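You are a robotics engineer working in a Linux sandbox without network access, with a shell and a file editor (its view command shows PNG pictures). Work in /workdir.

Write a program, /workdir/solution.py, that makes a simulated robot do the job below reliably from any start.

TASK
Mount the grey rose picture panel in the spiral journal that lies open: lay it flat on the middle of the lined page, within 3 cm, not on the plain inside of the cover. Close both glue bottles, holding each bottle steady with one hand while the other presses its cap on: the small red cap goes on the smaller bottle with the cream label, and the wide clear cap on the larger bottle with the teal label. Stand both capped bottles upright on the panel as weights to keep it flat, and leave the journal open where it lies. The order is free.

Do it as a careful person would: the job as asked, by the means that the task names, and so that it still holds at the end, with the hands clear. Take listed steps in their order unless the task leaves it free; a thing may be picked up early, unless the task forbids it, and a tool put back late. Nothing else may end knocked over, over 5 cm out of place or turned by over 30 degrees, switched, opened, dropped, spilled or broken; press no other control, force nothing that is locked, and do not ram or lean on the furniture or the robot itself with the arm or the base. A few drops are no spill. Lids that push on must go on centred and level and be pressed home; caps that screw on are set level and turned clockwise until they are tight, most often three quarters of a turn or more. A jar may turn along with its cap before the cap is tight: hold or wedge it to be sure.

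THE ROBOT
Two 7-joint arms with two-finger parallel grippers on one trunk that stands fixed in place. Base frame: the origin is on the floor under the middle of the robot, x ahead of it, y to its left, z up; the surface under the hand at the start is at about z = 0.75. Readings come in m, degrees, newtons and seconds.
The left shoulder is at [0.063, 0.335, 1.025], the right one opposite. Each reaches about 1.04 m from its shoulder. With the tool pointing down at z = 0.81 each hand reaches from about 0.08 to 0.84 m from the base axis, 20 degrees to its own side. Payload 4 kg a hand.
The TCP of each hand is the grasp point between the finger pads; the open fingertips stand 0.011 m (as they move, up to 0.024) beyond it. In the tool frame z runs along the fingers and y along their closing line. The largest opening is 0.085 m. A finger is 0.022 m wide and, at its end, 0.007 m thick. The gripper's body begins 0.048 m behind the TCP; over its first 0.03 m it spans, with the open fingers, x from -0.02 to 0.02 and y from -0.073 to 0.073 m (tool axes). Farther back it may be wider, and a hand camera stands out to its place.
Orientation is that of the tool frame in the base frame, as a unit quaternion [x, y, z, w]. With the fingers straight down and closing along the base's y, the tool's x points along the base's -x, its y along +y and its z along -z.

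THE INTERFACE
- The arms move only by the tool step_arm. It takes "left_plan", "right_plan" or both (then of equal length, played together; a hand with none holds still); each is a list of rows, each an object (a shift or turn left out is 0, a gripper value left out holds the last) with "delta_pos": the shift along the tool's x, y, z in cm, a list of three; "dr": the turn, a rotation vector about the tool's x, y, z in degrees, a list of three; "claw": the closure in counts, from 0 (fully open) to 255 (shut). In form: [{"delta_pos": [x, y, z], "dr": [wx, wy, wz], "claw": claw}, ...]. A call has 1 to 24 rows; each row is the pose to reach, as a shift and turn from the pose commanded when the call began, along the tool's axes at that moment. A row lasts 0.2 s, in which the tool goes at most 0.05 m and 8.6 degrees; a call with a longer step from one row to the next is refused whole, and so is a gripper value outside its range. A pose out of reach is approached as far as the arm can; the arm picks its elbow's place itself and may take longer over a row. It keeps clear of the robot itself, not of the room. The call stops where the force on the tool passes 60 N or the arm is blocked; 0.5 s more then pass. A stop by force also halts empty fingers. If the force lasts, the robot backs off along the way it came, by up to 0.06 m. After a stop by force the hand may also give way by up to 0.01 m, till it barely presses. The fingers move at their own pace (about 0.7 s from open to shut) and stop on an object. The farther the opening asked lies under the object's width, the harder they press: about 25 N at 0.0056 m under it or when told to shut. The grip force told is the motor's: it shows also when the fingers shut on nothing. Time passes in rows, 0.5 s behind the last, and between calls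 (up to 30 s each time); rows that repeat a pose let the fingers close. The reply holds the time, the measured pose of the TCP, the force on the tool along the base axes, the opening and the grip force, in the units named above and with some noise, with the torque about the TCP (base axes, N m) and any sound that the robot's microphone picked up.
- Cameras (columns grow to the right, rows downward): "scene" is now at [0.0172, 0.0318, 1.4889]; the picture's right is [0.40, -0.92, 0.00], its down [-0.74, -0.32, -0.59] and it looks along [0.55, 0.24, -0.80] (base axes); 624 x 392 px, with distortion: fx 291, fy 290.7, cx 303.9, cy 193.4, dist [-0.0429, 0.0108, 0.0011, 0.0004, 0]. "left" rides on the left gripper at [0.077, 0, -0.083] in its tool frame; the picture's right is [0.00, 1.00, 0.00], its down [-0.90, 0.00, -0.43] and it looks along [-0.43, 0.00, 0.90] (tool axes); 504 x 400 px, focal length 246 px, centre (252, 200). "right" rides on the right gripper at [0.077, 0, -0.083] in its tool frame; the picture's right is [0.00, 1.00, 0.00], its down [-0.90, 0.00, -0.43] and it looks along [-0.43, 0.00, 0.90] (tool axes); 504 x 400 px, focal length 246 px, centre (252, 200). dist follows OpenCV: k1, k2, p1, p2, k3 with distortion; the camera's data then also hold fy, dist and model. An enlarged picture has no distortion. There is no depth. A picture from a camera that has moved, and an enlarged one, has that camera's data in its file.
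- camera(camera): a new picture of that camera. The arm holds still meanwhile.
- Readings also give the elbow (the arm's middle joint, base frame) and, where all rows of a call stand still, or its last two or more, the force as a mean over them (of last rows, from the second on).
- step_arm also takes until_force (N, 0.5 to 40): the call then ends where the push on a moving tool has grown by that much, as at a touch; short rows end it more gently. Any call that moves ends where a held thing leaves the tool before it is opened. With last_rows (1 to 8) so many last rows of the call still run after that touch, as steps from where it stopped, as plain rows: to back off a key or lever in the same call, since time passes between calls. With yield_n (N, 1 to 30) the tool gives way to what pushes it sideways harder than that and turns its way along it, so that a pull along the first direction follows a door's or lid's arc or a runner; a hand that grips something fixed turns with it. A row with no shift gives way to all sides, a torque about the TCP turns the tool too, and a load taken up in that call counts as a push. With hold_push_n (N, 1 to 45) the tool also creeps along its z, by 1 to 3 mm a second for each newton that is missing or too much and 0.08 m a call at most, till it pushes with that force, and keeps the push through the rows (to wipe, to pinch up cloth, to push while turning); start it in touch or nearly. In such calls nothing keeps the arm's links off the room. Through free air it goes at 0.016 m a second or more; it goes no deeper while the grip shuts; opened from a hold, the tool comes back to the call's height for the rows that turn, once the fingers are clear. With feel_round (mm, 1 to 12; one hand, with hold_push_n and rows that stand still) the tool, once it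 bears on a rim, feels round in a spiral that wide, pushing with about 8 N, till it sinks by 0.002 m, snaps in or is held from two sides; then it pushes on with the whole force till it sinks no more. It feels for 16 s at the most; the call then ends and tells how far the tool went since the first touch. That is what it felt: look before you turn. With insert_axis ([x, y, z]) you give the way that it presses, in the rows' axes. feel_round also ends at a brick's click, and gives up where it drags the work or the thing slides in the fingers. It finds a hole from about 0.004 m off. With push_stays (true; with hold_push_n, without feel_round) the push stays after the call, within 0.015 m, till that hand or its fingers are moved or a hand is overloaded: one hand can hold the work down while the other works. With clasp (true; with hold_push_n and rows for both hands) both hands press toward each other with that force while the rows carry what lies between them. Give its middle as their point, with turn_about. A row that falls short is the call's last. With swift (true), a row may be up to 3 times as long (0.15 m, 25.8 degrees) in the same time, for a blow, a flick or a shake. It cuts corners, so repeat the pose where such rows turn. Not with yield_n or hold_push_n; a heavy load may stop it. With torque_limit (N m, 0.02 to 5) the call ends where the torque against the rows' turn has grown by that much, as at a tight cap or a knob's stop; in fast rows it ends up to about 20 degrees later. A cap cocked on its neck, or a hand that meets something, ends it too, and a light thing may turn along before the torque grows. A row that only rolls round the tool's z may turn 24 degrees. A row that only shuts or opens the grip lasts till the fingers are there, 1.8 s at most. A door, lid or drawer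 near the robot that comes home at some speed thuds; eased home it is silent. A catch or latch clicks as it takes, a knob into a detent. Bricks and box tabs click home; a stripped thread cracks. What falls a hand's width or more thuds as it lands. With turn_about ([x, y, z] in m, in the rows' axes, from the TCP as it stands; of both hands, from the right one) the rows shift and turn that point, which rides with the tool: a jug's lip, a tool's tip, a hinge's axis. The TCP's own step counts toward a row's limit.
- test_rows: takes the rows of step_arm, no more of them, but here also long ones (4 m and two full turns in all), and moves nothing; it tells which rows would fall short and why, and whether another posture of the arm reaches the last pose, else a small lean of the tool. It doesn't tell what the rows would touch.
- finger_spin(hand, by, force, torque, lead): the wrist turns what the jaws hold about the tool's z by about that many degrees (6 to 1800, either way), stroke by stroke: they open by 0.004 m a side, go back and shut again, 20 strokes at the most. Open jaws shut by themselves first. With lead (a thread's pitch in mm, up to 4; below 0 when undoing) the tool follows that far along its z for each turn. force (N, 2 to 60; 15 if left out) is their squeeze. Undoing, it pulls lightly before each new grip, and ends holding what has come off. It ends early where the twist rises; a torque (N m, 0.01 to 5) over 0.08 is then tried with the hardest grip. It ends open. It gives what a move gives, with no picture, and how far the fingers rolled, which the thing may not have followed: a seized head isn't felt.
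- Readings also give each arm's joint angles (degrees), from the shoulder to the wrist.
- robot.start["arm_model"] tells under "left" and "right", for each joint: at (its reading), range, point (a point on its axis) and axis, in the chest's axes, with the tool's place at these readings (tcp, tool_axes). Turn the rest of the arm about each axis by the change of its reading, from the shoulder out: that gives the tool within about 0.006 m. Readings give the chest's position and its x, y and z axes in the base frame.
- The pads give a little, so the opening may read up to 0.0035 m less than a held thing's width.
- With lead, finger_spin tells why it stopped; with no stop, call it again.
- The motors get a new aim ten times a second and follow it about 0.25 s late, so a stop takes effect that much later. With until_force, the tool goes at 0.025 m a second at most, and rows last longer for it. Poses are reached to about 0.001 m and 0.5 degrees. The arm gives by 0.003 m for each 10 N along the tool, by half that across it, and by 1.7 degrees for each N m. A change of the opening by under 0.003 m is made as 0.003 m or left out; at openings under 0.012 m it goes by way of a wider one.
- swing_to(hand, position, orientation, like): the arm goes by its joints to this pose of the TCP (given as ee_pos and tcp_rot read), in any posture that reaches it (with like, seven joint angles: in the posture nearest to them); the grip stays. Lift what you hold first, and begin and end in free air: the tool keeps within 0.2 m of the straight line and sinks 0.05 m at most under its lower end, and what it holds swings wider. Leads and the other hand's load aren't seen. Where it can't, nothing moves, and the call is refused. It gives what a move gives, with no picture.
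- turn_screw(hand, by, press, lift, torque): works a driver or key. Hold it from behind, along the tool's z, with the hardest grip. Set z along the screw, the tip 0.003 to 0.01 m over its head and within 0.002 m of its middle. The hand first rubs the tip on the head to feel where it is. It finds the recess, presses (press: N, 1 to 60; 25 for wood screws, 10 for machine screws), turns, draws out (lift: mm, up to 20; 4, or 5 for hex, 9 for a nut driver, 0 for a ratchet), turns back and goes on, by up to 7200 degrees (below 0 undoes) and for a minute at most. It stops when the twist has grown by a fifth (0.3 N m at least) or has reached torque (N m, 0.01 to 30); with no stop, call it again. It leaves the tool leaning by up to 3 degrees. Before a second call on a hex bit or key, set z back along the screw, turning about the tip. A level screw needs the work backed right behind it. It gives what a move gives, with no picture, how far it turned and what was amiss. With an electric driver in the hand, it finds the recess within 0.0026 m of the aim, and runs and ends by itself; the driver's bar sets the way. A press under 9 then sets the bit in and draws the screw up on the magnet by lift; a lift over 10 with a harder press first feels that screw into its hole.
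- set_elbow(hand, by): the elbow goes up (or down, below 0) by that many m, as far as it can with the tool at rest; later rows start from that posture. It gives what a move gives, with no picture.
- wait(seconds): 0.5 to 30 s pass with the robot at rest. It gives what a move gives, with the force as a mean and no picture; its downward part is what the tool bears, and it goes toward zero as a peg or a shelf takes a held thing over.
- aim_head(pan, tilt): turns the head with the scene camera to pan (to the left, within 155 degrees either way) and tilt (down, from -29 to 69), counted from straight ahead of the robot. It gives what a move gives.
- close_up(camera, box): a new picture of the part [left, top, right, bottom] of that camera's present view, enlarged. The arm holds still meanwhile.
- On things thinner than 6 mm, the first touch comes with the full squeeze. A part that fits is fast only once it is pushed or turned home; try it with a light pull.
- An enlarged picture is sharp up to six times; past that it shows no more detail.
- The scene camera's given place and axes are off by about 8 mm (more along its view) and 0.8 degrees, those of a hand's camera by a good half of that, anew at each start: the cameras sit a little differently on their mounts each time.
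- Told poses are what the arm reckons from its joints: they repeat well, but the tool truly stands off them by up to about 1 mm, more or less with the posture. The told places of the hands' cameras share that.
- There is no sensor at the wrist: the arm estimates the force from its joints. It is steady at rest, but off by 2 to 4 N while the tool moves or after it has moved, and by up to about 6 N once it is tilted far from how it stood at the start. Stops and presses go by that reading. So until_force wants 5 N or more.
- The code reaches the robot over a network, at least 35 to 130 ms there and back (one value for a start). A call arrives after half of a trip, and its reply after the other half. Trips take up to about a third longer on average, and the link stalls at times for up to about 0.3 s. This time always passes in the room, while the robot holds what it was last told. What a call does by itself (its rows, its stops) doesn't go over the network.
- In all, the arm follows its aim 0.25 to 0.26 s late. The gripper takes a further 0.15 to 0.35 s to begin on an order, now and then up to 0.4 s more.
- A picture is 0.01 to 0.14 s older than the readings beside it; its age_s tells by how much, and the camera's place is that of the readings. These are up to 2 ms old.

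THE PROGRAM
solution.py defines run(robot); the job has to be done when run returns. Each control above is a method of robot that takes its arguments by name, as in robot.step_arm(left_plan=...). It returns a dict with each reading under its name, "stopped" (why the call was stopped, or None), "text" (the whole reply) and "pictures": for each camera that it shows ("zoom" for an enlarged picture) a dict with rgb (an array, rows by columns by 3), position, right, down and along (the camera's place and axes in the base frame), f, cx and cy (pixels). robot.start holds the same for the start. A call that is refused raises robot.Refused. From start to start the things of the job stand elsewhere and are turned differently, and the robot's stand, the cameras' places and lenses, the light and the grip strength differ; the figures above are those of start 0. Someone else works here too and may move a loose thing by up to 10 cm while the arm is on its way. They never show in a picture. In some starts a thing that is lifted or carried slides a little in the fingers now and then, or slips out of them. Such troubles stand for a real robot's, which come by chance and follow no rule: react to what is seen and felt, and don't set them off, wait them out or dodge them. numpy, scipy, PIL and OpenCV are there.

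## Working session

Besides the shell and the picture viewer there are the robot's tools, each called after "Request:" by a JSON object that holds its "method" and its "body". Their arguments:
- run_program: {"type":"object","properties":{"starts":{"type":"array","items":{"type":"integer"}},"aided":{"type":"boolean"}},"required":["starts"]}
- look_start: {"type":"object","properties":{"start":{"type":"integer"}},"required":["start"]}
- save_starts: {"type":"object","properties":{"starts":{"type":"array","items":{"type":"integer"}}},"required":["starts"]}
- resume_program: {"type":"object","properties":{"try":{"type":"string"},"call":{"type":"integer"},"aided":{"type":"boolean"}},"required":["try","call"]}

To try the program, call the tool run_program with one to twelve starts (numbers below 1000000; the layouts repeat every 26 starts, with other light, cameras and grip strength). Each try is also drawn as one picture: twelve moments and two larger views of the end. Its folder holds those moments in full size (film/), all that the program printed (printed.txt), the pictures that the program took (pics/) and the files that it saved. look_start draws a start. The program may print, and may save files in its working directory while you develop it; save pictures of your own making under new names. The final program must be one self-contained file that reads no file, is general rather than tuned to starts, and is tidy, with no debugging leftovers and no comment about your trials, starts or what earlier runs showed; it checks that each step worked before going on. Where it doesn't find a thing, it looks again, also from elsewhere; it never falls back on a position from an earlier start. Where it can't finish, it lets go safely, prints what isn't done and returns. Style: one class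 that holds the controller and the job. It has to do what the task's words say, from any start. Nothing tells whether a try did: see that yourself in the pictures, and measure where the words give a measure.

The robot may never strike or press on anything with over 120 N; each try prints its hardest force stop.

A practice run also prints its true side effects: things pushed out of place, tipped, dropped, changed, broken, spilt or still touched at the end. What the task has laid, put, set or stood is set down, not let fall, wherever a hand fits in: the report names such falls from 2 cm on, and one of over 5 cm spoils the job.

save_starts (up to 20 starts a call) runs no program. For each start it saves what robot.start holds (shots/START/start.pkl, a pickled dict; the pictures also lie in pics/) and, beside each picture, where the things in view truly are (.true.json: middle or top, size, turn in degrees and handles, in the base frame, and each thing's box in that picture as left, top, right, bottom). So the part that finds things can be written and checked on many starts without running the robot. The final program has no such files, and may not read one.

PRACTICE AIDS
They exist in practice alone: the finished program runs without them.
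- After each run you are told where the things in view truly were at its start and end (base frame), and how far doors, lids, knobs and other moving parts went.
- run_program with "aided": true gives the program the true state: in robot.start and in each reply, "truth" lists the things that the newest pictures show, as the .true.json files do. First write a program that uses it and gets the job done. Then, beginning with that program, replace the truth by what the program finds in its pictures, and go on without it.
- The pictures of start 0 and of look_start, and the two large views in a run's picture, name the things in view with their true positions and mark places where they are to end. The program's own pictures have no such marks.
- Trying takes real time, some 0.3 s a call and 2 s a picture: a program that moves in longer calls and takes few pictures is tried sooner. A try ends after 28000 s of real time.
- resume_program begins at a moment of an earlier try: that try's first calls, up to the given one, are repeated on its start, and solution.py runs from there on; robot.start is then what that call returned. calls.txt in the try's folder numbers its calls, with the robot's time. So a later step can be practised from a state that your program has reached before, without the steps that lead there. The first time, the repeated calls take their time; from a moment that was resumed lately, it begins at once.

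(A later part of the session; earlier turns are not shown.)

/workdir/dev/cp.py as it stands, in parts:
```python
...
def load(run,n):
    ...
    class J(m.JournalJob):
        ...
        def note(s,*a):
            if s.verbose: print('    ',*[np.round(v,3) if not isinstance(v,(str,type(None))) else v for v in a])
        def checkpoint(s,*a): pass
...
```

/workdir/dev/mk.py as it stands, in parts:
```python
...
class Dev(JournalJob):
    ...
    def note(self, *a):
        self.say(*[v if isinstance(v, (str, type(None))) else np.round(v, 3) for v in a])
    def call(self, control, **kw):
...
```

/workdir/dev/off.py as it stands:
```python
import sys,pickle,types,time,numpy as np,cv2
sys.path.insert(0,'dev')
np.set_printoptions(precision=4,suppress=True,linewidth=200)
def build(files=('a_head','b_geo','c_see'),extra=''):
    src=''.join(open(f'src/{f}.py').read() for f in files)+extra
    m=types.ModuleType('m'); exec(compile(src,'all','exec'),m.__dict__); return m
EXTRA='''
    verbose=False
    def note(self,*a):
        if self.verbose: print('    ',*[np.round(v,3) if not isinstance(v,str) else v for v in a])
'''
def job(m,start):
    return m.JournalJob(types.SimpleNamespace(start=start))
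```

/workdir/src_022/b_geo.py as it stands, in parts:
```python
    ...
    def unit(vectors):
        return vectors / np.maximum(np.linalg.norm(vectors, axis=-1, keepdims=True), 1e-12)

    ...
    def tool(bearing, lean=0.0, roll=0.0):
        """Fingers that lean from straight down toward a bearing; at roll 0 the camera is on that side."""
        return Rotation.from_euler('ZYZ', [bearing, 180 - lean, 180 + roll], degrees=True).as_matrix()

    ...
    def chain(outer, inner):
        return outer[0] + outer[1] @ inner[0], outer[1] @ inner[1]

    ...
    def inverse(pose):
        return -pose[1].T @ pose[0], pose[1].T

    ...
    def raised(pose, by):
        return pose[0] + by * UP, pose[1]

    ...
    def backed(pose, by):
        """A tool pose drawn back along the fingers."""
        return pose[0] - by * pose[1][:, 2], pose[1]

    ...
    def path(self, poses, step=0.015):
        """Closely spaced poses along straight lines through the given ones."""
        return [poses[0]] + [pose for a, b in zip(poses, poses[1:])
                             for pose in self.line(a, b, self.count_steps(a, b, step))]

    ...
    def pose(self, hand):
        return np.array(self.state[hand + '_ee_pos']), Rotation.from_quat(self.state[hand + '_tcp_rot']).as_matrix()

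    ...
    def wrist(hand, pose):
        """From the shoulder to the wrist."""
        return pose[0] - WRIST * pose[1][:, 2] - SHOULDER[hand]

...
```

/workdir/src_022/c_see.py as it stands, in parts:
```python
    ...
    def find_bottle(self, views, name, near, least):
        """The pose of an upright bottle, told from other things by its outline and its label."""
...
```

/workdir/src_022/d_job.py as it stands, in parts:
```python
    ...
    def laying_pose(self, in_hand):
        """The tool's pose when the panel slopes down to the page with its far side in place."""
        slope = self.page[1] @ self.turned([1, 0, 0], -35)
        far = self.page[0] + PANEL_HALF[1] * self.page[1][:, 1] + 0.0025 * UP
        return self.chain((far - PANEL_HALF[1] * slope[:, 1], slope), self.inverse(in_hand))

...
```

```bash
cd /workdir; sed -i 's/v if isinstance(v, (str, type(None))) else np.round(v, 3) for v in a/v if isinstance(v, (str, type(None), bool, np.bool_)) else np.round(v, 3) for v in a/' dev/mk.py; sed -i 's/if not isinstance(v,(str,type(None))) else v/if not isinstance(v,(str,type(None),bool,np.bool_)) else v/' dev/cp.py; rm -rf runs/023_*; python3 dev/mk.py dev; python3 - <<'E'
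import sys; sys.path.insert(0,'dev')
from cp import *
m,j,V,T=load('022_start17',273)
print(j.find_bottle(V,'paper bottle',None,0.31))
m,j,V,T=load('022_start17',14)
print(j.find_bottle(V,'paper bottle',None,0.31)[0])
E
```

```text
1519 lines
     paper bottle [ 0.585 -0.198  0.75 ] 0.778 0.597 0.0 0.0 False
     paper bottle [ 0.978 -0.078  0.75 ] 0.676 0.56 0.04 0.841 False
     paper bottle [0.6   0.231 0.75 ] 0.414 0.604 1.0 1.0 False
     paper bottle [0.603 0.282 0.75 ] 0.407 0.554 1.0 1.0 False
NoneTraceback (most recent call last):
  File "<stdin>", line 6, in <module>
  File "all", line 665, in find_bottle
  File "all", line 621, in area
TypeError: 'NoneType' object is not subscriptable
```

Request:
{"method": "run_program", "body": {"starts": [14,18,22,23,24,25], "aided": true}}

```text
start 14: the program ran to its end; ended at 723 s after 486 calls; force stops 0; side effects: none; picture: runs/024_start14/film.png
truly, at the start (base frame, m): rose picture panel middle [0.425, -0.152, 0.751], turned -90.0 degrees; first chipboard page of the brown journal middle [0.41, 0.252, 0.765], turned to -0.0 degrees (shut 0.0, open 180.0); paper glue bottle middle [0.571, 0.061, 0.806], turned -117.0 degrees; tacky glue bottle middle [0.749, 0.109, 0.815], turned -170.0 degrees; bone folder middle [0.595, -0.133, 0.752], turned 82.0 degrees; eraser middle [0.7, -0.135, 0.756], turned -70.0 degrees; pencil middle [0.575, -0.32, 0.754], turned -87.0 degrees; clear glue cap middle [0.52, 0.1, 0.767], turned -90.0 degrees; second chipboard page of the brown journal middle [0.411, 0.252, 0.762], turned to -0.0 degrees (shut 0.0, open 180.0); third chipboard page of the brown journal middle [0.411, 0.252, 0.76], turned to -0.0 degrees (shut 0.0, open 180.0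); fourth chipboard page of the brown journal middle [0.41, 0.252, 0.758], turned to -0.0 degrees (shut 0.0, open 180.0); fifth chipboard page of the brown journal middle [0.411, 0.252, 0.756], turned to -0.0 degrees (shut 0.0, open 180.0); sixth chipboard page of the brown journal middle [0.411, 0.252, 0.753], turned to -0.0 degrees (shut 0.0, open 180.0); brown spiral journal middle [0.412, 0.26, 0.761], turned -102.0 degrees; brown journal cover middle [0.442, 0.401, 0.751], turned to 180.0 degrees (shut 0.0, open 180.0); hot glue gun middle [0.854, -0.216, 0.77], turned 90.0 degrees
truly, at the end (base frame, m): rose picture panel middle [0.41, 0.252, 0.766], turned -102.0 degrees; first chipboard page of the brown journal middle [0.41, 0.252, 0.765], turned to -0.0 degrees (shut 0.0, open 180.0); paper glue bottle middle [0.546, 0.028, 0.806], turned -126.0 degrees; tacky glue bottle middle [0.449, 0.262, 0.832], turned -157.0 degrees; clear glue cap middle [0.449, 0.262, 0.887], turned -136.0 degrees; brown journal cover middle [0.442, 0.401, 0.751], turned to 180.0 degrees (shut 0.0, open 180.0); second chipboard page of the brown journal middle [0.411, 0.252, 0.762], turned to -0.0 degrees (shut 0.0, open 180.0); third chipboard page of the brown journal middle [0.411, 0.252, 0.76], turned to -0.0 degrees (shut 0.0, open 180.0); pencil middle [0.575, -0.32, 0.754], turned -87.0 degrees; fourth chipboard page of the brown journal middle [0.41, 0.252, 0.758], turned to -0.0 degrees (shut 0.0, open 180.0); fifth chipboard page of the brown journal middle [0.411, 0.252, 0.756], turned to -0.0 degrees (shut 0.0, open 180.0); brown spiral journal middle [0.412, 0.26, 0.761], turned -102.0 degrees; ivory paper rosebud middle [0.706, 0.274, 0.757], turned -12.0 degrees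; card sheet middle [0.709, 0.511, 0.752], its own corners [[0.567, 0.618, 0.752], [0.572, 0.398, 0.752], [0.852, 0.404, 0.752], [0.847, 0.624, 0.752]], 100% lying open; small pale pink paper rose middle [0.728, 0.278, 0.759], turned -120.0 degrees; small pale pink paper rose middle [0.716, 0.249, 0.759], turned 89.0 degrees
truly, parts that move: first chipboard page of the brown journal turns from 0 (shut) to 180 (open) degrees: -0 at the start, -0 to -0 on the way, -0 at the end; second chipboard page of the brown journal turns from 0 (shut) to 180 (open) degrees: -0 at the start, -0 to -0 on the way, -0 at the end; third chipboard page of the brown journal turns from 0 (shut) to 180 (open) degrees: -0 at the start, -0 to -0 on the way, -0 at the end; fourth chipboard page of the brown journal turns from 0 (shut) to 180 (open) degrees: -0 at the start, -0 to -0 on the way, -0 at the end; fifth chipboard page of the brown journal turns from 0 (shut) to 180 (open) degrees: -0 at the start, -0 to -0 on the way, -0 at the end; sixth chipboard page of the brown journal turns from 0 (shut) to 180 (open) degrees: -0 at the start, -0 to -0 on the way, -0 at the end; brown journal cover turns from 0 (shut) to 180 (open) degrees: 180 at the start, 180 to 180 on the way, 180 at the end; lamp shade turns from -35 (shut) to 20 (open) degrees: 0 at the start, 0 to 0 on the way, 0 at the end
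Trouble: the red cap has shifted in the fingers
Trouble: the red cap has shifted in the fingers
Trouble: the paper bottle slipped in the fingers
Trouble: not all things were found
Trouble: not all things were found
Trouble: not all things were found
Trouble: not all things were found
Not done: cap the paper bottle; stand the paper bottle on the panel
calls 486 time 722.5

start 18: the program ran to its end; ended at 646 s after 424 calls; force stops 0; side effects: panel on the floor; panel was dropped, not set down; rose picture panel was let fall 77 cm into its place; picture: runs/024_start18/film.png
truly, at the start (base frame, m): rose picture panel middle [0.343, -0.364, 0.751], turned -90.0 degrees; first chipboard page of the brown journal middle [0.41, 0.202, 0.765], turned to -0.0 degrees (shut 0.0, open 180.0); paper glue bottle middle [0.68, -0.038, 0.806], turned 15.0 degrees; tacky glue bottle middle [0.715, 0.028, 0.815], turned -18.0 degrees; clear glue cap middle [0.52, 0.05, 0.767], turned -90.0 degrees; second chipboard page of the brown journal middle [0.41, 0.202, 0.762], turned to -0.0 degrees (shut 0.0, open 180.0); third chipboard page of the brown journal middle [0.411, 0.202, 0.76], turned to -0.0 degrees (shut 0.0, open 180.0); fourth chipboard page of the brown journal middle [0.41, 0.202, 0.758], turned to -0.0 degrees (shut 0.0, open 180.0); fifth chipboard page of the brown journal middle [0.41, 0.202, 0.756], turned to -0.0 degrees (shut 0.0, open 180.0); sixth chipboard page of the brown journal middle [0.411, 0.202, 0.753], turned to -0.0 degrees (shut 0.0, open 180.0); brown spiral journal middle [0.412, 0.21, 0.761], turned -102.0 degrees; brown journal cover middle [0.442, 0.351, 0.751], turned to 180.0 degrees (shut 0.0, open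 180.0); bone folder middle [0.595, -0.183, 0.752], turned 82.0 degrees; small pale pink paper rose middle [0.716, 0.199, 0.759], turned 89.0 degrees; ivory paper rosebud middle [0.706, 0.224, 0.757], turned -12.0 degrees; small pale pink paper rose middle [0.728, 0.228, 0.759], turned -120.0 degrees
truly, at the end (base frame, m): rose picture panel middle [0.379, -0.51, 0.001], turned -95.0 degrees; first chipboard page of the brown journal middle [0.41, 0.202, 0.765], turned to -0.0 degrees (shut 0.0, open 180.0); paper glue bottle middle [0.647, -0.154, 0.806], turned 16.0 degrees; tacky glue bottle middle [0.535, -0.071, 0.815], turned 52.0 degrees; brown journal cover middle [0.442, 0.351, 0.751], turned to 180.0 degrees (shut 0.0, open 180.0); pencil middle [0.575, -0.37, 0.754], turned -87.0 degrees; second chipboard page of the brown journal middle [0.41, 0.202, 0.762], turned to -0.0 degrees (shut 0.0, open 180.0); third chipboard page of the brown journal middle [0.411, 0.202, 0.76], turned to -0.0 degrees (shut 0.0, open 180.0); fourth chipboard page of the brown journal middle [0.41, 0.202, 0.758], turned to -0.0 degrees (shut 0.0, open 180.0); red nozzle cap middle [0.647, -0.154, 0.857], turned -34.0 degrees; fifth chipboard page of the brown journal middle [0.41, 0.202, 0.756], turned to -0.0 degrees (shut 0.0, open 180.0); sixth chipboard page of the brown journal middle [0.411, 0.202, 0.753], turned to -0.0 degrees (shut 0.0, open 180.0); brown spiral journal middle [0.412, 0.21, 0.761], turned -102.0 degrees; clear glue cap middle [0.535, -0.071, 0.87], turned -66.0 degrees; bone folder middle [0.595, -0.183, 0.752], turned 82.0 degrees; card sheet middle [0.709, 0.461, 0.752], its own corners [[0.567, 0.568, 0.752], [0.572, 0.348, 0.752], [0.852, 0.354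, 0.752], [0.847, 0.574, 0.752]], 100% lying open
truly, parts that move: first chipboard page of the brown journal turns from 0 (shut) to 180 (open) degrees: -0 at the start, -0 to -0 on the way, -0 at the end; second chipboard page of the brown journal turns from 0 (shut) to 180 (open) degrees: -0 at the start, -0 to -0 on the way, -0 at the end; third chipboard page of the brown journal turns from 0 (shut) to 180 (open) degrees: -0 at the start, -0 to -0 on the way, -0 at the end; fourth chipboard page of the brown journal turns from 0 (shut) to 180 (open) degrees: -0 at the start, -0 to -0 on the way, -0 at the end; fifth chipboard page of the brown journal turns from 0 (shut) to 180 (open) degrees: -0 at the start, -0 to -0 on the way, -0 at the end; sixth chipboard page of the brown journal turns from 0 (shut) to 180 (open) degrees: -0 at the start, -0 to -0 on the way, -0 at the end; brown journal cover turns from 0 (shut) to 180 (open) degrees: 180 at the start, 180 to 180 on the way, 180 at the end; lamp shade turns from -35 (shut) to 20 (open) degrees: 0 at the start, 0 to 0 on the way, 0 at the end
Trouble: no clear way for the right hand
Trouble: the red cap slipped in the fingers
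Trouble: not all things were found
Trouble: not all things were found
Trouble: not all things were found
Trouble: not all things were found
Trouble: not all things were found
Not done: lay the panel on the lined page; stand the tacky bottle on the panel; stand the paper bottle on the panel
calls 424 time 646.2

start 22: the program ran to its end; ended at 372 s after 256 calls; force stops 0; side effects: none; picture: runs/024_start22/film.png
truly, at the start (base frame, m): rose picture panel middle [0.361, -0.312, 0.751], turned -90.0 degrees; first chipboard page of the brown journal middle [0.36, 0.252, 0.765], turned to -0.0 degrees (shut 0.0, open 180.0); paper glue bottle middle [0.583, 0.075, 0.806], turned 157.0 degrees; tacky glue bottle middle [0.756, 0.007, 0.815], turned 22.0 degrees; clear glue cap middle [0.47, 0.1, 0.767], turned -90.0 degrees; second chipboard page of the brown journal middle [0.361, 0.252, 0.762], turned to -0.0 degrees (shut 0.0, open 180.0); third chipboard page of the brown journal middle [0.361, 0.252, 0.76], turned to -0.0 degrees (shut 0.0, open 180.0); fourth chipboard page of the brown journal middle [0.36, 0.252, 0.758], turned to -0.0 degrees (shut 0.0, open 180.0); fifth chipboard page of the brown journal middle [0.361, 0.252, 0.756], turned to -0.0 degrees (shut 0.0, open 180.0); sixth chipboard page of the brown journal middle [0.361, 0.252, 0.753], turned to -0.0 degrees (shut 0.0, open 180.0); brown spiral journal middle [0.362, 0.26, 0.761], turned -102.0 degrees; pencil middle [0.525, -0.32, 0.754], turned -87.0 degrees; bone folder middle [0.545, -0.133, 0.752], turned 82.0 degrees; small pale pink paper rose middle [0.666, 0.249, 0.759], turned 89.0 degrees; ivory paper rosebud middle [0.656, 0.274, 0.757],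 turned -12.0 degrees; brown journal cover middle [0.392, 0.401, 0.751], turned to 180.0 degrees (shut 0.0, open 180.0)
truly, at the end (base frame, m): rose picture panel middle [0.361, 0.248, 0.766], turned -102.0 degrees; first chipboard page of the brown journal middle [0.36, 0.252, 0.765], turned to -0.0 degrees (shut 0.0, open 180.0); paper glue bottle middle [0.333, 0.235, 0.823], turned -173.0 degrees; tacky glue bottle middle [0.403, 0.257, 0.832], turned 26.0 degrees; clear glue cap middle [0.403, 0.257, 0.887], turned -79.0 degrees; red nozzle cap middle [0.333, 0.235, 0.873], turned -96.0 degrees; brown journal cover middle [0.392, 0.401, 0.751], turned to 180.0 degrees (shut 0.0, open 180.0); pencil middle [0.525, -0.32, 0.754], turned -87.0 degrees; second chipboard page of the brown journal middle [0.361, 0.252, 0.762], turned to -0.0 degrees (shut 0.0, open 180.0); third chipboard page of the brown journal middle [0.361, 0.252, 0.76], turned to -0.0 degrees (shut 0.0, open 180.0); fourth chipboard page of the brown journal middle [0.36, 0.252, 0.758], turned to -0.0 degrees (shut 0.0, open 180.0); fifth chipboard page of the brown journal middle [0.361, 0.252, 0.756], turned to -0.0 degrees (shut 0.0, open 180.0); brown spiral journal middle [0.362, 0.26, 0.761], turned -102.0 degrees; ivory paper rosebud middle [0.656, 0.274, 0.757], turned -12.0 degrees; card sheet middle [0.659, 0.511, 0.752], its own corners [[0.517, 0.618, 0.752], [0.522, 0.398, 0.752], [0.802, 0.404, 0.752], [0.797, 0.624, 0.752]], 100% lying open; small pale pink paper rose middle [0.678, 0.278, 0.759], turned -120.0 degrees
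truly, parts that move: first chipboard page of the brown journal turns from 0 (shut) to 180 (open) degrees: -0 at the start, -0 to -0 on the way, -0 at the end; second chipboard page of the brown journal turns from 0 (shut) to 180 (open) degrees: -0 at the start, -0 to -0 on the way, -0 at the end; third chipboard page of the brown journal turns from 0 (shut) to 180 (open) degrees: -0 at the start, -0 to -0 on the way, -0 at the end; fourth chipboard page of the brown journal turns from 0 (shut) to 180 (open) degrees: -0 at the start, -0 to -0 on the way, -0 at the end; fifth chipboard page of the brown journal turns from 0 (shut) to 180 (open) degrees: -0 at the start, -0 to -0 on the way, -0 at the end; sixth chipboard page of the brown journal turns from 0 (shut) to 180 (open) degrees: -0 at the start, -0 to -0 on the way, -0 at the end; brown journal cover turns from 0 (shut) to 180 (open) degrees: 180 at the start, 180 to 180 on the way, 180 at the end; lamp shade turns from -35 (shut) to 20 (open) degrees: 0 at the start, 0 to 0 on the way, 0 at the end
The job is done.
calls 255 time 372.4

start 23: the program ran to its end; ended at 430 s after 338 calls; force stops 0; side effects: none; picture: runs/024_start23/film.png
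truly, at the start (base frame, m): rose picture panel middle [0.38, -0.183, 0.751], turned -90.0 degrees; first chipboard page of the brown journal middle [0.41, 0.252, 0.765], turned to -0.0 degrees (shut 0.0, open 180.0); paper glue bottle middle [0.724, -0.043, 0.806], turned -44.0 degrees; tacky glue bottle middle [0.713, 0.069, 0.815], turned 66.0 degrees; bone folder middle [0.595, -0.133, 0.752], turned 82.0 degrees; pencil middle [0.575, -0.32, 0.754], turned -87.0 degrees; second chipboard page of the brown journal middle [0.411, 0.252, 0.762], turned to -0.0 degrees (shut 0.0, open 180.0); fourth chipboard page of the brown journal middle [0.41, 0.252, 0.758], turned to -0.0 degrees (shut 0.0, open 180.0); eraser middle [0.7, -0.135, 0.756], turned -70.0 degrees; brown spiral journal middle [0.412, 0.26, 0.761], turned -102.0 degrees; clear glue cap middle [0.52, 0.1, 0.767], turned -90.0 degrees; brown journal cover middle [0.442, 0.401, 0.751], turned to 180.0 degrees (shut 0.0, open 180.0); hot glue gun middle [0.854, -0.216, 0.77], turned 90.0 degrees; glue gun trigger middle [0.849, -0.212, 0.77], slid to -0.0 (shut 0.0, open 0.012); glazed drip tile middle [0.85, -0.2, 0.753], turned -90.0 degrees; ivory paper rosebud middle [0.706, 0.274, 0.757], turned -12.0 degrees
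truly, at the end (base frame, m): rose picture panel middle [0.411, 0.262, 0.766], turned -103.0 degrees; first chipboard page of the brown journal middle [0.41, 0.252, 0.765], turned to -0.0 degrees (shut 0.0, open 180.0); paper glue bottle middle [0.724, -0.043, 0.806], turned -44.0 degrees; tacky glue bottle middle [0.452, 0.277, 0.832], turned 126.0 degrees; clear glue cap middle [0.452, 0.277, 0.887], turned -79.0 degrees; brown journal cover middle [0.442, 0.401, 0.751], turned to 180.0 degrees (shut 0.0, open 180.0); second chipboard page of the brown journal middle [0.411, 0.252, 0.762], turned to -0.0 degrees (shut 0.0, open 180.0); third chipboard page of the brown journal middle [0.411, 0.252, 0.76], turned to -0.0 degrees (shut 0.0, open 180.0); pencil middle [0.575, -0.32, 0.754], turned -87.0 degrees; fourth chipboard page of the brown journal middle [0.41, 0.252, 0.758], turned to -0.0 degrees (shut 0.0, open 180.0); fifth chipboard page of the brown journal middle [0.411, 0.252, 0.756], turned to -0.0 degrees (shut 0.0, open 180.0); brown spiral journal middle [0.412, 0.26, 0.761], turned -102.0 degrees; ivory paper rosebud middle [0.706, 0.274, 0.757], turned -12.0 degrees; card sheet middle [0.709, 0.511, 0.752], its own corners [[0.567, 0.618, 0.752], [0.572, 0.398, 0.752], [0.852, 0.404, 0.752], [0.847, 0.624, 0.752]], 100% lying open; small pale pink paper rose middle [0.728, 0.278, 0.759], turned -120.0 degrees; small pale pink paper rose middle [0.716, 0.249, 0.759], turned 89.0 degrees
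truly, parts that move: first chipboard page of the brown journal turns from 0 (shut) to 180 (open) degrees: -0 at the start, -0 to -0 on the way, -0 at the end; second chipboard page of the brown journal turns from 0 (shut) to 180 (open) degrees: -0 at the start, -0 to -0 on the way, -0 at the end; fourth chipboard page of the brown journal turns from 0 (shut) to 180 (open) degrees: -0 at the start, -0 to -0 on the way, -0 at the end; brown journal cover turns from 0 (shut) to 180 (open) degrees: 180 at the start, 180 to 180 on the way, 180 at the end; glue gun trigger slides from 0 (shut) to 12 (open) mm: -0 at the start, -0 to -0 on the way, -0 at the end; third chipboard page of the brown journal turns from 0 (shut) to 180 (open) degrees: -0 at the start, -0 to -0 on the way, -0 at the end; fifth chipboard page of the brown journal turns from 0 (shut) to 180 (open) degrees: -0 at the start, -0 to -0 on the way, -0 at the end; sixth chipboard page of the brown journal turns from 0 (shut) to 180 (open) degrees: -0 at the start, -0 to -0 on the way, -0 at the end
Trouble: no clear way for the left hand
Trouble: no clear way for the left hand
Trouble: no clear way for the left hand
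Trouble: no clear way for the left hand
Trouble: no clear way for the left hand
Trouble: no clear way for the left hand
Trouble: no clear way for the left hand
Not done: cap the paper bottle; stand the paper bottle on the panel
calls 338 time 427.8

start 24: the program ran to its end; ended at 454 s after 305 calls; force stops 0; side effects: none; picture: runs/024_start24/film.png
truly, at the start (base frame, m): rose picture panel middle [0.364, -0.196, 0.751], turned -90.0 degrees; first chipboard page of the brown journal middle [0.41, 0.302, 0.765], turned to -0.0 degrees (shut 0.0, open 180.0); paper glue bottle middle [0.591, 0.111, 0.806], turned -165.0 degrees; tacky glue bottle middle [0.81, 0.091, 0.815], turned 131.0 degrees; clear glue cap middle [0.52, 0.15, 0.767], turned -90.0 degrees; second chipboard page of the brown journal middle [0.411, 0.302, 0.762], turned to -0.0 degrees (shut 0.0, open 180.0); third chipboard page of the brown journal middle [0.411, 0.302, 0.76], turned to -0.0 degrees (shut 0.0, open 180.0); fourth chipboard page of the brown journal middle [0.41, 0.302, 0.758], turned to -0.0 degrees (shut 0.0, open 180.0); fifth chipboard page of the brown journal middle [0.411, 0.302, 0.756], turned to -0.0 degrees (shut 0.0, open 180.0); sixth chipboard page of the brown journal middle [0.411, 0.302, 0.753], turned to -0.0 degrees (shut 0.0, open 180.0); brown spiral journal middle [0.412, 0.31, 0.761], turned -102.0 degrees; small pale pink paper rose middle [0.716, 0.299, 0.759], turned 89.0 degrees; ivory paper rosebud middle [0.706, 0.324, 0.757], turned -12.0 degrees; brown journal cover middle [0.442, 0.451, 0.751], turned to 180.0 degrees (shut 0.0, open 180.0); small pale pink paper rose middle [0.728, 0.328, 0.759], turned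 -120.0 degrees; pale pink paper rosebud middle [0.739, 0.308, 0.758], turned 155.0 degrees
truly, at the end (base frame, m): rose picture panel middle [0.411, 0.301, 0.766], turned -103.0 degrees; first chipboard page of the brown journal middle [0.41, 0.302, 0.765], turned to -0.0 degrees (shut 0.0, open 180.0); paper glue bottle middle [0.384, 0.292, 0.823], turned -154.0 degrees; tacky glue bottle middle [0.457, 0.314, 0.832], turned 140.0 degrees; clear glue cap middle [0.457, 0.314, 0.887], turned -141.0 degrees; red nozzle cap middle [0.384, 0.292, 0.873], turned -121.0 degrees; brown journal cover middle [0.442, 0.451, 0.751], turned to 180.0 degrees (shut 0.0, open 180.0); second chipboard page of the brown journal middle [0.411, 0.302, 0.762], turned to -0.0 degrees (shut 0.0, open 180.0); third chipboard page of the brown journal middle [0.411, 0.302, 0.76], turned to -0.0 degrees (shut 0.0, open 180.0); fourth chipboard page of the brown journal middle [0.41, 0.302, 0.758], turned to -0.0 degrees (shut 0.0, open 180.0); fifth chipboard page of the brown journal middle [0.411, 0.302, 0.756], turned to -0.0 degrees (shut 0.0, open 180.0); brown spiral journal middle [0.412, 0.31, 0.761], turned -102.0 degrees; pencil middle [0.575, -0.27, 0.754], turned -87.0 degrees; ivory paper rosebud middle [0.706, 0.324, 0.757], turned -12.0 degrees; small pale pink paper rose middle [0.716, 0.299, 0.759], turned 89.0 degrees; small pale pink paper rose middle [0.728, 0.328, 0.759], turned -120.0 degrees
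truly, parts that move: first chipboard page of the brown journal turns from 0 (shut) to 180 (open) degrees: -0 at the start, -0 to -0 on the way, -0 at the end; second chipboard page of the brown journal turns from 0 (shut) to 180 (open) degrees: -0 at the start, -0 to -0 on the way, -0 at the end; third chipboard page of the brown journal turns from 0 (shut) to 180 (open) degrees: -0 at the start, -0 to -0 on the way, -0 at the end; fourth chipboard page of the brown journal turns from 0 (shut) to 180 (open) degrees: -0 at the start, -0 to -0 on the way, -0 at the end; fifth chipboard page of the brown journal turns from 0 (shut) to 180 (open) degrees: -0 at the start, -0 to -0 on the way, -0 at the end; sixth chipboard page of the brown journal turns from 0 (shut) to 180 (open) degrees: -0 at the start, -0 to -0 on the way, -0 at the end; brown journal cover turns from 0 (shut) to 180 (open) degrees: 180 at the start, 180 to 180 on the way, 180 at the end; lamp shade turns from -35 (shut) to 20 (open) degrees: 0 at the start, 0 to 0 on the way, 0 at the end
Trouble: the red cap is not where it was
Trouble: the red cap is not where it was
The job is done.
calls 305 time 454.3

start 25: the program ran to its end; ended at 405 s after 272 calls; force stops 0; side effects: none; picture: runs/024_start25/film.png
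truly, at the start (base frame, m): rose picture panel middle [0.294, -0.157, 0.751], turned -90.0 degrees; first chipboard page of the brown journal middle [0.36, 0.252, 0.765], turned to -0.0 degrees (shut 0.0, open 180.0); paper glue bottle middle [0.644, -0.049, 0.806], turned 153.0 degrees; tacky glue bottle middle [0.717, -0.057, 0.815], turned -128.0 degrees; clear glue cap middle [0.47, 0.1, 0.767], turned -90.0 degrees; second chipboard page of the brown journal middle [0.361, 0.252, 0.762], turned to -0.0 degrees (shut 0.0, open 180.0); third chipboard page of the brown journal middle [0.361, 0.252, 0.76], turned to -0.0 degrees (shut 0.0, open 180.0); fourth chipboard page of the brown journal middle [0.36, 0.252, 0.758], turned to -0.0 degrees (shut 0.0, open 180.0); fifth chipboard page of the brown journal middle [0.361, 0.252, 0.756], turned to -0.0 degrees (shut 0.0, open 180.0); sixth chipboard page of the brown journal middle [0.361, 0.252, 0.753], turned to -0.0 degrees (shut 0.0, open 180.0); brown spiral journal middle [0.362, 0.26, 0.761], turned -102.0 degrees; bone folder middle [0.545, -0.133, 0.752], turned 82.0 degrees; brown journal cover middle [0.392, 0.401, 0.751], turned to 180.0 degrees (shut 0.0, open 180.0); small pale pink paper rose middle [0.666, 0.249, 0.759], turned 89.0 degrees; ivory paper rosebud middle [0.656, 0.274, 0.757], turned -12.0 degrees; pencil middle [0.525, -0.32, 0.754], turned -87.0 degrees
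truly, at the end (base frame, m): rose picture panel middle [0.36, 0.265, 0.766], turned -103.0 degrees; first chipboard page of the brown journal middle [0.36, 0.254, 0.765], turned to -0.0 degrees (shut 0.0, open 180.0); paper glue bottle middle [0.329, 0.254, 0.823], turned -136.0 degrees; tacky glue bottle middle [0.4, 0.277, 0.832], turned -118.0 degrees; clear glue cap middle [0.4, 0.277, 0.887], turned -80.0 degrees; red nozzle cap middle [0.329, 0.254, 0.873], turned -95.0 degrees; brown journal cover middle [0.392, 0.403, 0.751], turned to 180.0 degrees (shut 0.0, open 180.0); pencil middle [0.525, -0.32, 0.754], turned -87.0 degrees; second chipboard page of the brown journal middle [0.36, 0.254, 0.762], turned to -0.0 degrees (shut 0.0, open 180.0); third chipboard page of the brown journal middle [0.36, 0.255, 0.76], turned to -0.0 degrees (shut 0.0, open 180.0); fourth chipboard page of the brown journal middle [0.36, 0.254, 0.758], turned to -0.0 degrees (shut 0.0, open 180.0); fifth chipboard page of the brown journal middle [0.36, 0.254, 0.756], turned to -0.0 degrees (shut 0.0, open 180.0); brown spiral journal middle [0.362, 0.262, 0.761], turned -102.0 degrees; ivory paper rosebud middle [0.656, 0.274, 0.757], turned -12.0 degrees; card sheet middle [0.659, 0.511, 0.752], its own corners [[0.517, 0.618, 0.752], [0.522, 0.398, 0.752], [0.802, 0.404, 0.752], [0.797, 0.624, 0.752]], 100% lying open; small pale pink paper rose middle [0.678, 0.278, 0.759], turned -120.0 degrees
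truly, parts that move: first chipboard page of the brown journal turns from 0 (shut) to 180 (open) degrees: -0 at the start, -0 to -0 on the way, -0 at the end; second chipboard page of the brown journal turns from 0 (shut) to 180 (open) degrees: -0 at the start, -0 to -0 on the way, -0 at the end; third chipboard page of the brown journal turns from 0 (shut) to 180 (open) degrees: -0 at the start, -0 to -0 on the way, -0 at the end; fourth chipboard page of the brown journal turns from 0 (shut) to 180 (open) degrees: -0 at the start, -0 to -0 on the way, -0 at the end; fifth chipboard page of the brown journal turns from 0 (shut) to 180 (open) degrees: -0 at the start, -0 to -0 on the way, -0 at the end; sixth chipboard page of the brown journal turns from 0 (shut) to 180 (open) degrees: -0 at the start, -0 to -0 on the way, -0 at the end; brown journal cover turns from 0 (shut) to 180 (open) degrees: 180 at the start, 180 to 180 on the way, 180 at the end; lamp shade turns from -35 (shut) to 20 (open) degrees: 0 at the start, 0 to 0 on the way, 0 at the end
The job is done.
calls 272 time 404.7
```

```bash
cd /workdir; cat dev/lg.sh; grep -n "Trouble\|checkpoint trouble" runs/024_start18/log.txt | head -5; awk '/^\[/{n=substr($1,2)+0} n>=44 && n<=80' runs/024_start18/log.txt | cut -c1-260 | grep -v "^ " | head -70
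```

```text
#!/bin/bash
# lg.sh TRY [from] [to]  : compact log
sed -E 's/ +/ /g; s/\[ /[/g; s/ \]/]/g; s/stopped in row ([0-9]+) \([a-z]+ hand\)/SIR\1/; s/; the commanded pose (is now the measured one|now lies.*)//; s/step_ //; s/the force on the tool changed by as much as was asked/touch/' /workdir/runs/$1/log.txt | awk -v a=${2:-0} -v b=${3:-9999} '{n=substr($1,2)+0} /^\[/{k=(n>=a&&n<=b)} k' | cut -c1-${4:-230}
110:    raise Trouble(f'no clear way for the {hand} hand')
111:<run_path>.Trouble: no clear way for the right hand
113:[68 t81] == checkpoint trouble
308:    raise Trouble(f'the {self.held[hand][0]} slipped in the fingers')
309:<run_path>.Trouble: the red cap slipped in the fingers
[44 t65] panel [ 0.402 -0.45   0.751] 0.806 1.0
[44 t65] overhang [-7.821  7.676  0.   ] -1.377
[44 t65] == checkpoint pushed
[45 t65] way right 3
[46 t66]    step_ right [ 0.41  -0.436  0.948] q [-19  14  -2 109   0  56 -73] F [-2.7, 1.1, -0.8] gap 0.0659  
[47 t69]    step_ right [ 0.46  -0.401  1.08 ] q [-25  14 -20  85   5  82   5] F [-2.6, 0.6, -1.3] gap 0.0659  
[48 t70]    step_ right [ 0.46  -0.401  1.08 ] q [-25  14 -20  85   5  82   5] F [-2.7, 0.5, -1.1] gap 0.0848  
[49 t72]    step_ right [ 0.46  -0.401  1.08 ] q [-25  14 -20  85   5  82   5] F [-2.5, 0.5, -1.0] gap 0.0283  
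[50 t72] way right 3
[51 t74]    step_ right [ 0.374 -0.583  0.964] q [-68  40 -11  83 -25  90  49] F [-0.6, -1.9, -1.3] gap 0.0283  
[52 t76]    step_ right [ 0.374 -0.583  0.86 ] q [-67  49 -10  88 -24  78  55] F [-1.4, -1.1, -0.8] gap 0.0283  
[53 t77]    step_ right [ 0.382 -0.555  0.751] q [-73  92 -17  60 -31 105  62] F [-1.3, -0.3, -4.0] gap 0.0283  
[54 t79]    step_ right [ 0.395 -0.507  0.75 ] q [-72  90 -18  70 -32  97  64] F [-3.5, -1.7, -0.6] gap 0.0279  
[55 t80]    step_ right [ 0.395 -0.507  0.751] q [-72  90 -18  70 -32  97  64] F [-1.5, -3.1, -1.1] gap 0.0013  
[55 t80] grip panel 1.3 [-8.424  0.419 57.143]
[56 t81]    step_ right [ 0.394 -0.504  0.779] q [-72  86 -18  74 -33  97  64] F [-0.6, -0.1, -3.4] gap 0.0013 H[-4 -1 -1]/0 
[57 t81] way right 2 right hand would fall short: row 1 (row 1: joint 6 at its end (1 is at the shoulder); short by 0.064 m and 138.0 degrees; another posture of the arm reaches the last pose)
[58 t81] way right 3 right hand would fall short: row 1, 2 (row 1: joint 6 at its end (1 is at the shoulder); short by 0.025 m and 53.0 degrees; another posture of the arm reaches the last pose)
[59 t81] way right 3 right hand would fall short: row 1, 2 (row 1: joint 6 at its end (1 is at the shoulder); short by 0.029 m and 80.0 degrees; another posture of the arm reaches the last pose)
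[60 t81] way right 3 right hand would fall short: row 1, 2 (row 1: joint 6 at its end (1 is at the shoulder); short by 0.016 m and 24.0 degrees; another posture of the arm reaches the last pose)
[61 t81] way right 3 right hand would fall short: row 1, 2 (row 1: joint 6 at its end (1 is at the shoulder); short by 0.005 m and 11.0 degrees; another posture of the arm reaches the last pose)
[62 t81] way right 3 right hand would fall short: row 1, 2 (row 1: joint 6 at its end (1 is at the shoulder); short by 0.011 m and 38.0 degrees; another posture of the arm reaches the last pose)
[63 t81] way right 3 right hand would fall short: row 2 (row 2: joint 6 at its end (1 is at the shoulder); short by 0.052 m and 133.0 degrees; another posture of the arm reaches the last pose)
[64 t81] way right 3 right hand would fall short: row 1, 2 (row 1: joint 6 at its end (1 is at the shoulder); short by 0.013 m and 59.0 degrees; another posture of the arm reaches the last pose)
[65 t81] way right 2 right hand would fall short: row 1 (row 1: joint 6 at its end (1 is at the shoulder); short by 0.064 m and 138.0 degrees; another posture of the arm reaches the last pose)
[66 t81] way right 3 right hand would fall short: row 2 (row 2: joint 6 at its end (1 is at the shoulder); short by 0.077 m and 142.0 degrees; another posture of the arm reaches the last pose)
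[67 t81] way right 3 right hand would fall short: row 1, 2 (row 1: joint 6 at its end (1 is at the shoulder); short by 0.0 m and 17.0 degrees; another posture of the arm reaches the last pose)
[68 t81] way right 2 right hand would fall short: row 1 (row 1: joint 6 at its end (1 is at the shoulder); short by 0.064 m and 138.0 degrees; another posture of the arm reaches the last pose)
[68 t81] Traceback (most recent call last):
<run_path>.Trouble: no clear way for the right hand

[68 t81] == checkpoint trouble
[69 t84]    step_ right [ 0.395 -0.504  0.791] q [-72  84 -19  75 -33  97  63] F [-0.3, 1.3, -3.3] gap 0.0013 H[-3 -1 -1]/0 
[70 t86]    step_ right [ 0.395 -0.504  0.758] q [-72  89 -18  72 -32  97  64] F [0.8, -1.1, -2.3] gap 0.0013 H[-4 -1 -1]/0 stopped in row 10 (right hand): the force on the tool changed by as much as was asked; the commanded pose now lies on the row's line, as
[71 t88]    step_ right [ 0.394 -0.503  0.759] q [-72  88 -18  72 -32  97  64] F [-1.9, 1.9, -1.0] gap 0.0132  
[72 t90]    step_ right [ 0.376 -0.572  0.758] q [-74  92 -17  57 -31 108  60] F [0.5, 0.6, -3.3] gap 0.0128  
[73 t90] way right 3
[74 t92]    step_ right [ 0.376 -0.572  0.998] q [-81  66 -29  74 -35 110  44] F [-0.3, 1.1, -3.0] gap 0.0128  heard: thud
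[75 t95]    step_ right [ 0.46 -0.4   1.08] q [-32  16 -30  84   8  82   2] F [-4.0, 0.3, -0.4] gap 0.0128  
[76 t97]    step_ right [ 0.46  -0.4    1.081] q [-32  16 -30  84   8  82   2] F [-4.0, 0.9, 0.7] gap 0.0853  
[77 t99]    step_ left [0.38 0.22 1.09] q [  5   4 -14  94   1  82 -20] F [0.2, -0.8, 1.0] gap 0.0853  
[77 t99]    step_ right [ 0.38  -0.221  1.089] q [-16   6 -38  94   3  81 -22] F [-2.1, 1.6, -0.9] gap 0.0853  
[80 t101]    step_ left [0.48 0.22 1.09] q [  6   5 -14  96   8  62 -22] F [-1.7, -1.7, 0.5] gap 0.0853  
[80 t101]    step_ right [ 0.48  -0.22   1.091] q [-13   7 -36  95  12  63 -26] F [-1.4, 1.2, 0.6] gap 0.0853  
```

```bash
cd /workdir; for r in 019_start9 019_start10 022_start18 024_start22 024_start24; do echo $r; grep -A7 "grip panel" runs/$r/log.txt | cut -c1-150 | head -8; done; python3 - <<'E'
import sys; sys.path.insert(0,'dev')
from cp import *
m,j,V,T=load('024_start18',68)
print([ (a['range']) for a in pickle.load(open('shots/0/start.pkl','rb'))['arm_model']['right']['joints']] if 0 else pickle.load(open('shots/0/start.pkl','rb'))['arm_model']['right'].keys())
def bend(pose,hand='right'):
    w=j.wrist(hand,pose); L=np.linalg.norm(w); way=w/L
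    ahead=(m.UPPER_ARM**2-m.FOREARM**2+L*L)/(2*L); el=ahead*way+np.sqrt(m.UPPER_ARM**2-ahead**2)*j.unit(m.UP-way[2]*way)
    return round(np.degrees(np.arccos((w-el)@pose[1][:,2]/m.FOREARM)))
for dy in (0,-0.05,-0.1):
  for x in (0.36,0.41,0.46):
    out=[]
    for skew in (2,10,18,26):
        fr=(np.array([x,-0.38+dy+0.016,0.751]),np.eye(3))
        pinch=np.r_[(fr[0]-0.033*fr[1][:,1])[:2],0.7505]
        g=j.backed((pinch,j.tool(90-skew,90,90)),0.024)
        ab=j.raised(j.laying_pose(j.chain(j.inverse(g),fr)),0.028)
        li=(np.r_[g[0][:2],ab[0][2]],ab[1])
        out.append((skew,bend(j.backed(g,0.05)),bend(g),bend(li),bend(ab)))
    print(dy,x,out)
E
```

```text
019_start9
[62 t115] grip panel 1.6 [-8.092 -0.06  55.784]
[63 t116]    step_ right [ 0.368 -0.512  0.78 ] q [-76  85 -18  77 -31  96  66] F [1.4, 0.1, 0.4] gap 0.0013 H[-6  0  0]/0 
[64 t118]    step_ right [ 0.368 -0.513  0.859] q [-77  49 -17 106 -34  67  68] F [2.8, 1.5, 1.6] gap 0.0013 H[-3  9 -6]/35 
[65 t118] way right 3
[66 t122]    step_ right [ 0.381 -0.173  0.859] q [-46  49 -38 130 -54  34  73] F [1.9, 0.5, 1.7] gap 0.0013 H[-6  7 -6]/35 
[67 t126]    step_ right [0.396 0.166 0.859] q [  42   43  -13  126 -175   44  108] F [1.7, -0.2, 1.6] gap 0.0013 H[-2  8 -5]/35 
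[68 t128]    step_ right [0.396 0.166 0.832] q [  48   47   -5  127 -172   49  103] F [0.6, 0.9, 4.7] gap 0.0016 H[-2  9 -4]/32 
[69 t129]    step_ right [0.396 0.165 0.831] q [  48   47   -5  126 -172   48  103] F [2.5, 0.9, 1.5] gap 0.0169  
019_start10
022_start18
[57 t81] grip panel 1.3 [-8.945  0.128 54.857]
[58 t82]    step_ right [ 0.394 -0.511  0.779] q [-71  86 -16  72 -34  99  65] F [-0.7, 0.3, -3.5] gap 0.0013 H[-4 -2 -1]/0 
[59 t85]    step_ right [ 0.395 -0.511  0.794] q [-68  99 -55  48   4 118  47] F [-2.3, 2.2, -4.3] gap 0.0013 H[-2 -3 -1]/9 right hand out of reach, a
[59 t85]    yield
  File "solution.py", line 1420, in run
    self.next_step()
    ~~~~~~~~~~~~~~^^
  File "solution.py", line 1363, in next_step
024_start22
[54 t73] grip panel 1.7 [-5.89  -0.419 56.914]
[55 t74]    step_ right [ 0.402 -0.465  0.78 ] q [-60  83  -5  78 -42 101  74] F [-0.6, -1.6, -2.8] gap 0.0012 H[-2  1 -1]/0 
[56 t74] way right 2
[57 t77]    step_ right [ 0.404 -0.466  0.859] q [-56  46   1 108 -47  72  74] F [-0.1, -0.6, -3.1] gap 0.0012 H[-2  1 -2]/35 
[58 t77] way right 3
[59 t82]    step_ right [ 0.382 -0.17   0.859] q [-29  42 -16 130 -65  49  81] F [1.0, -0.6, -0.9] gap 0.0012 H[-2  0 -2]/35 
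[60 t83]    step_ right [ 0.376 -0.126  0.858] q [-23  43 -19 130 -68  45  81] F [0.1, -1.1, -2.5] gap 0.0012 H[-2  1 -2]/35 
[61 t88]    step_ right [0.353 0.17  0.86 ] q [  41   42  -14  128 -168   42  105] F [-0.7, -0.8, -2.3] gap 0.0012 H[-1  1 -2]/35 
024_start24
[56 t81] grip panel 1.2 [-1.116 -0.479 56.09 ]
[57 t82]    step_ right [ 0.401 -0.411  0.78 ] q [-64  86 -24  80 -28  91  63] F [-1.1, -3.2, -1.8] gap 0.0012 H[-4 -1  0]/0 
[58 t82] way right 2
[59 t84]    step_ right [ 0.401 -0.411  0.859] q [-65  48 -22 111 -34  61  58] F [0.1, -1.4, 0.3] gap 0.0012 H[-4 -1  0]/35 
[60 t84] way right 2
[61 t89]    step_ right [ 0.404 -0.111  0.86 ] q [ -39   52  -48  137 -109   20  103] F [0.7, -3.7, 1.0] gap 0.0012 H[-4 -1  1]/35 
[62 t93]    step_ right [0.404 0.188 0.859] q [  24   48  -29  117 -158   28  107] F [0.0, -2.0, -0.1] gap 0.0012 H[-4 -1  0]/35 
[63 t95]    step_ right [0.407 0.262 0.859] q [  36   49  -22  106 -158   24   99] F [0.2, -2.6, 0.1] gap 0.0012 H[-4  0  0]/35 
dict_keys(['at', 'range', 'point', 'axis', 'slides', 'tcp', 'tool_axes'])<stdin>:7: RuntimeWarning: invalid value encountered in sqrt
Traceback (most recent call last):
  File "<stdin>", line 18, in <module>
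  File "<stdin>", line 8, in bend
ValueError: cannot convert float NaN to integer
```

```bash
cd /workdir; grep -h "\] page\|\] survey" runs/024_start18/log.txt | head -6 | cut -c1-150; for r in runs/022_start* runs/024_start*; do echo -n "${r#runs/} "; grep -h "\] page" $r/log.txt | head -2 | cut -d' ' -f4- | tr '\n' '|'; echo; done
```

```text
[14 t22] page 0.69 [0.093 0.063] 0.99
[16 t32] survey [0.437 0.344 0.766] tacky bottle [0.712 0.026 0.75 ] paper bottle [ 0.677 -0.04   0.75 ] clear cap [0.519 0.05  0.75 ] red cap [0.806 
[85 t103] page 0.686 [0.103 0.057] 0.97
[94 t117] page 0.672 [0.094 0.147] 0.853
[96 t124] survey [0.409 0.199 0.766] tacky bottle [0.712 0.026 0.75 ] paper bottle [ 0.677 -0.04   0.75 ] clear cap [0.519 0.05  0.75 ] red cap [0.807
[175 t238] page 0.721 [0.062 1.359] 0.961
022_start12 0.77 [0.26 1.17] 1.0|0.76 [0.214 2.274] 1.0|
022_start13 0.793 [0.084 1.315] 1.0|0.784 [0.058 2.641] 1.0|
022_start14 0.758 [0.141 1.149] 1.0|0.749 [0.151 3.625] 1.0|
022_start15 0.72 [0.175 1.555] 1.0|0.72 [0.184 2.646] 1.0|
022_start16 0.761 [0.066 1.282] 1.0|0.742 [0.069 2.541] 0.994|
022_start17 0.701 [0.155 1.317] 1.0|0.685 [0.128 3.611] 1.0|
022_start18 0.692 [0.099 0.078] 1.0|0.688 [0.166 0.345] 0.889|
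022_start19 0.761 [0.075 1.406] 1.0|0.742 [0.071 2.527] 1.0|
022_start20 0.752 [0.142 1.391] 0.993|0.744 [0.204 1.322] 0.996|
022_start21 0.756 [0.082 1.113] 1.0|0.723 [0.148 2.27 ] 1.0|
024_start14 0.76 [0.147 1.166] 1.0|0.746 [0.117 3.062] 1.0|
024_start18 0.69 [0.093 0.063] 0.99|0.686 [0.103 0.057] 0.97|
024_start22 0.72 [0.224 1.281] 1.0|0.718 [0.227 3.744] 1.0|
024_start23 0.667 [0.082 1.19 ] 1.0|0.655 [0.098 2.66 ] 1.0|
024_start24 0.767 [0.08 1.19] 1.0|0.72 [0.066 2.84 ] 1.0|
024_start25 0.729 [0.133 1.193] 1.0|0.726 [0.104 2.8  ] 1.0|
```

```bash
cd /workdir; cat > /tmp/p4.py <<'E'
import sys; sys.path.insert(0,'dev')
from cp import *
rows=[]
for run,n in (('024_start18',14),('024_start23',14)):
    m,j,V,T=load(run,n)
    ims=[np.nan_to_num(v['rgb']).clip(0,255).astype(np.uint8)[...,::-1] for v in (V[0],V[2])]
    rows.append(np.hstack(ims))
cv2.imwrite('v/a.png',cv2.resize(np.vstack(rows),None,fx=1.3,fy=1.3))
E
python3 /tmp/p4.py
```

```text
(no output)
```

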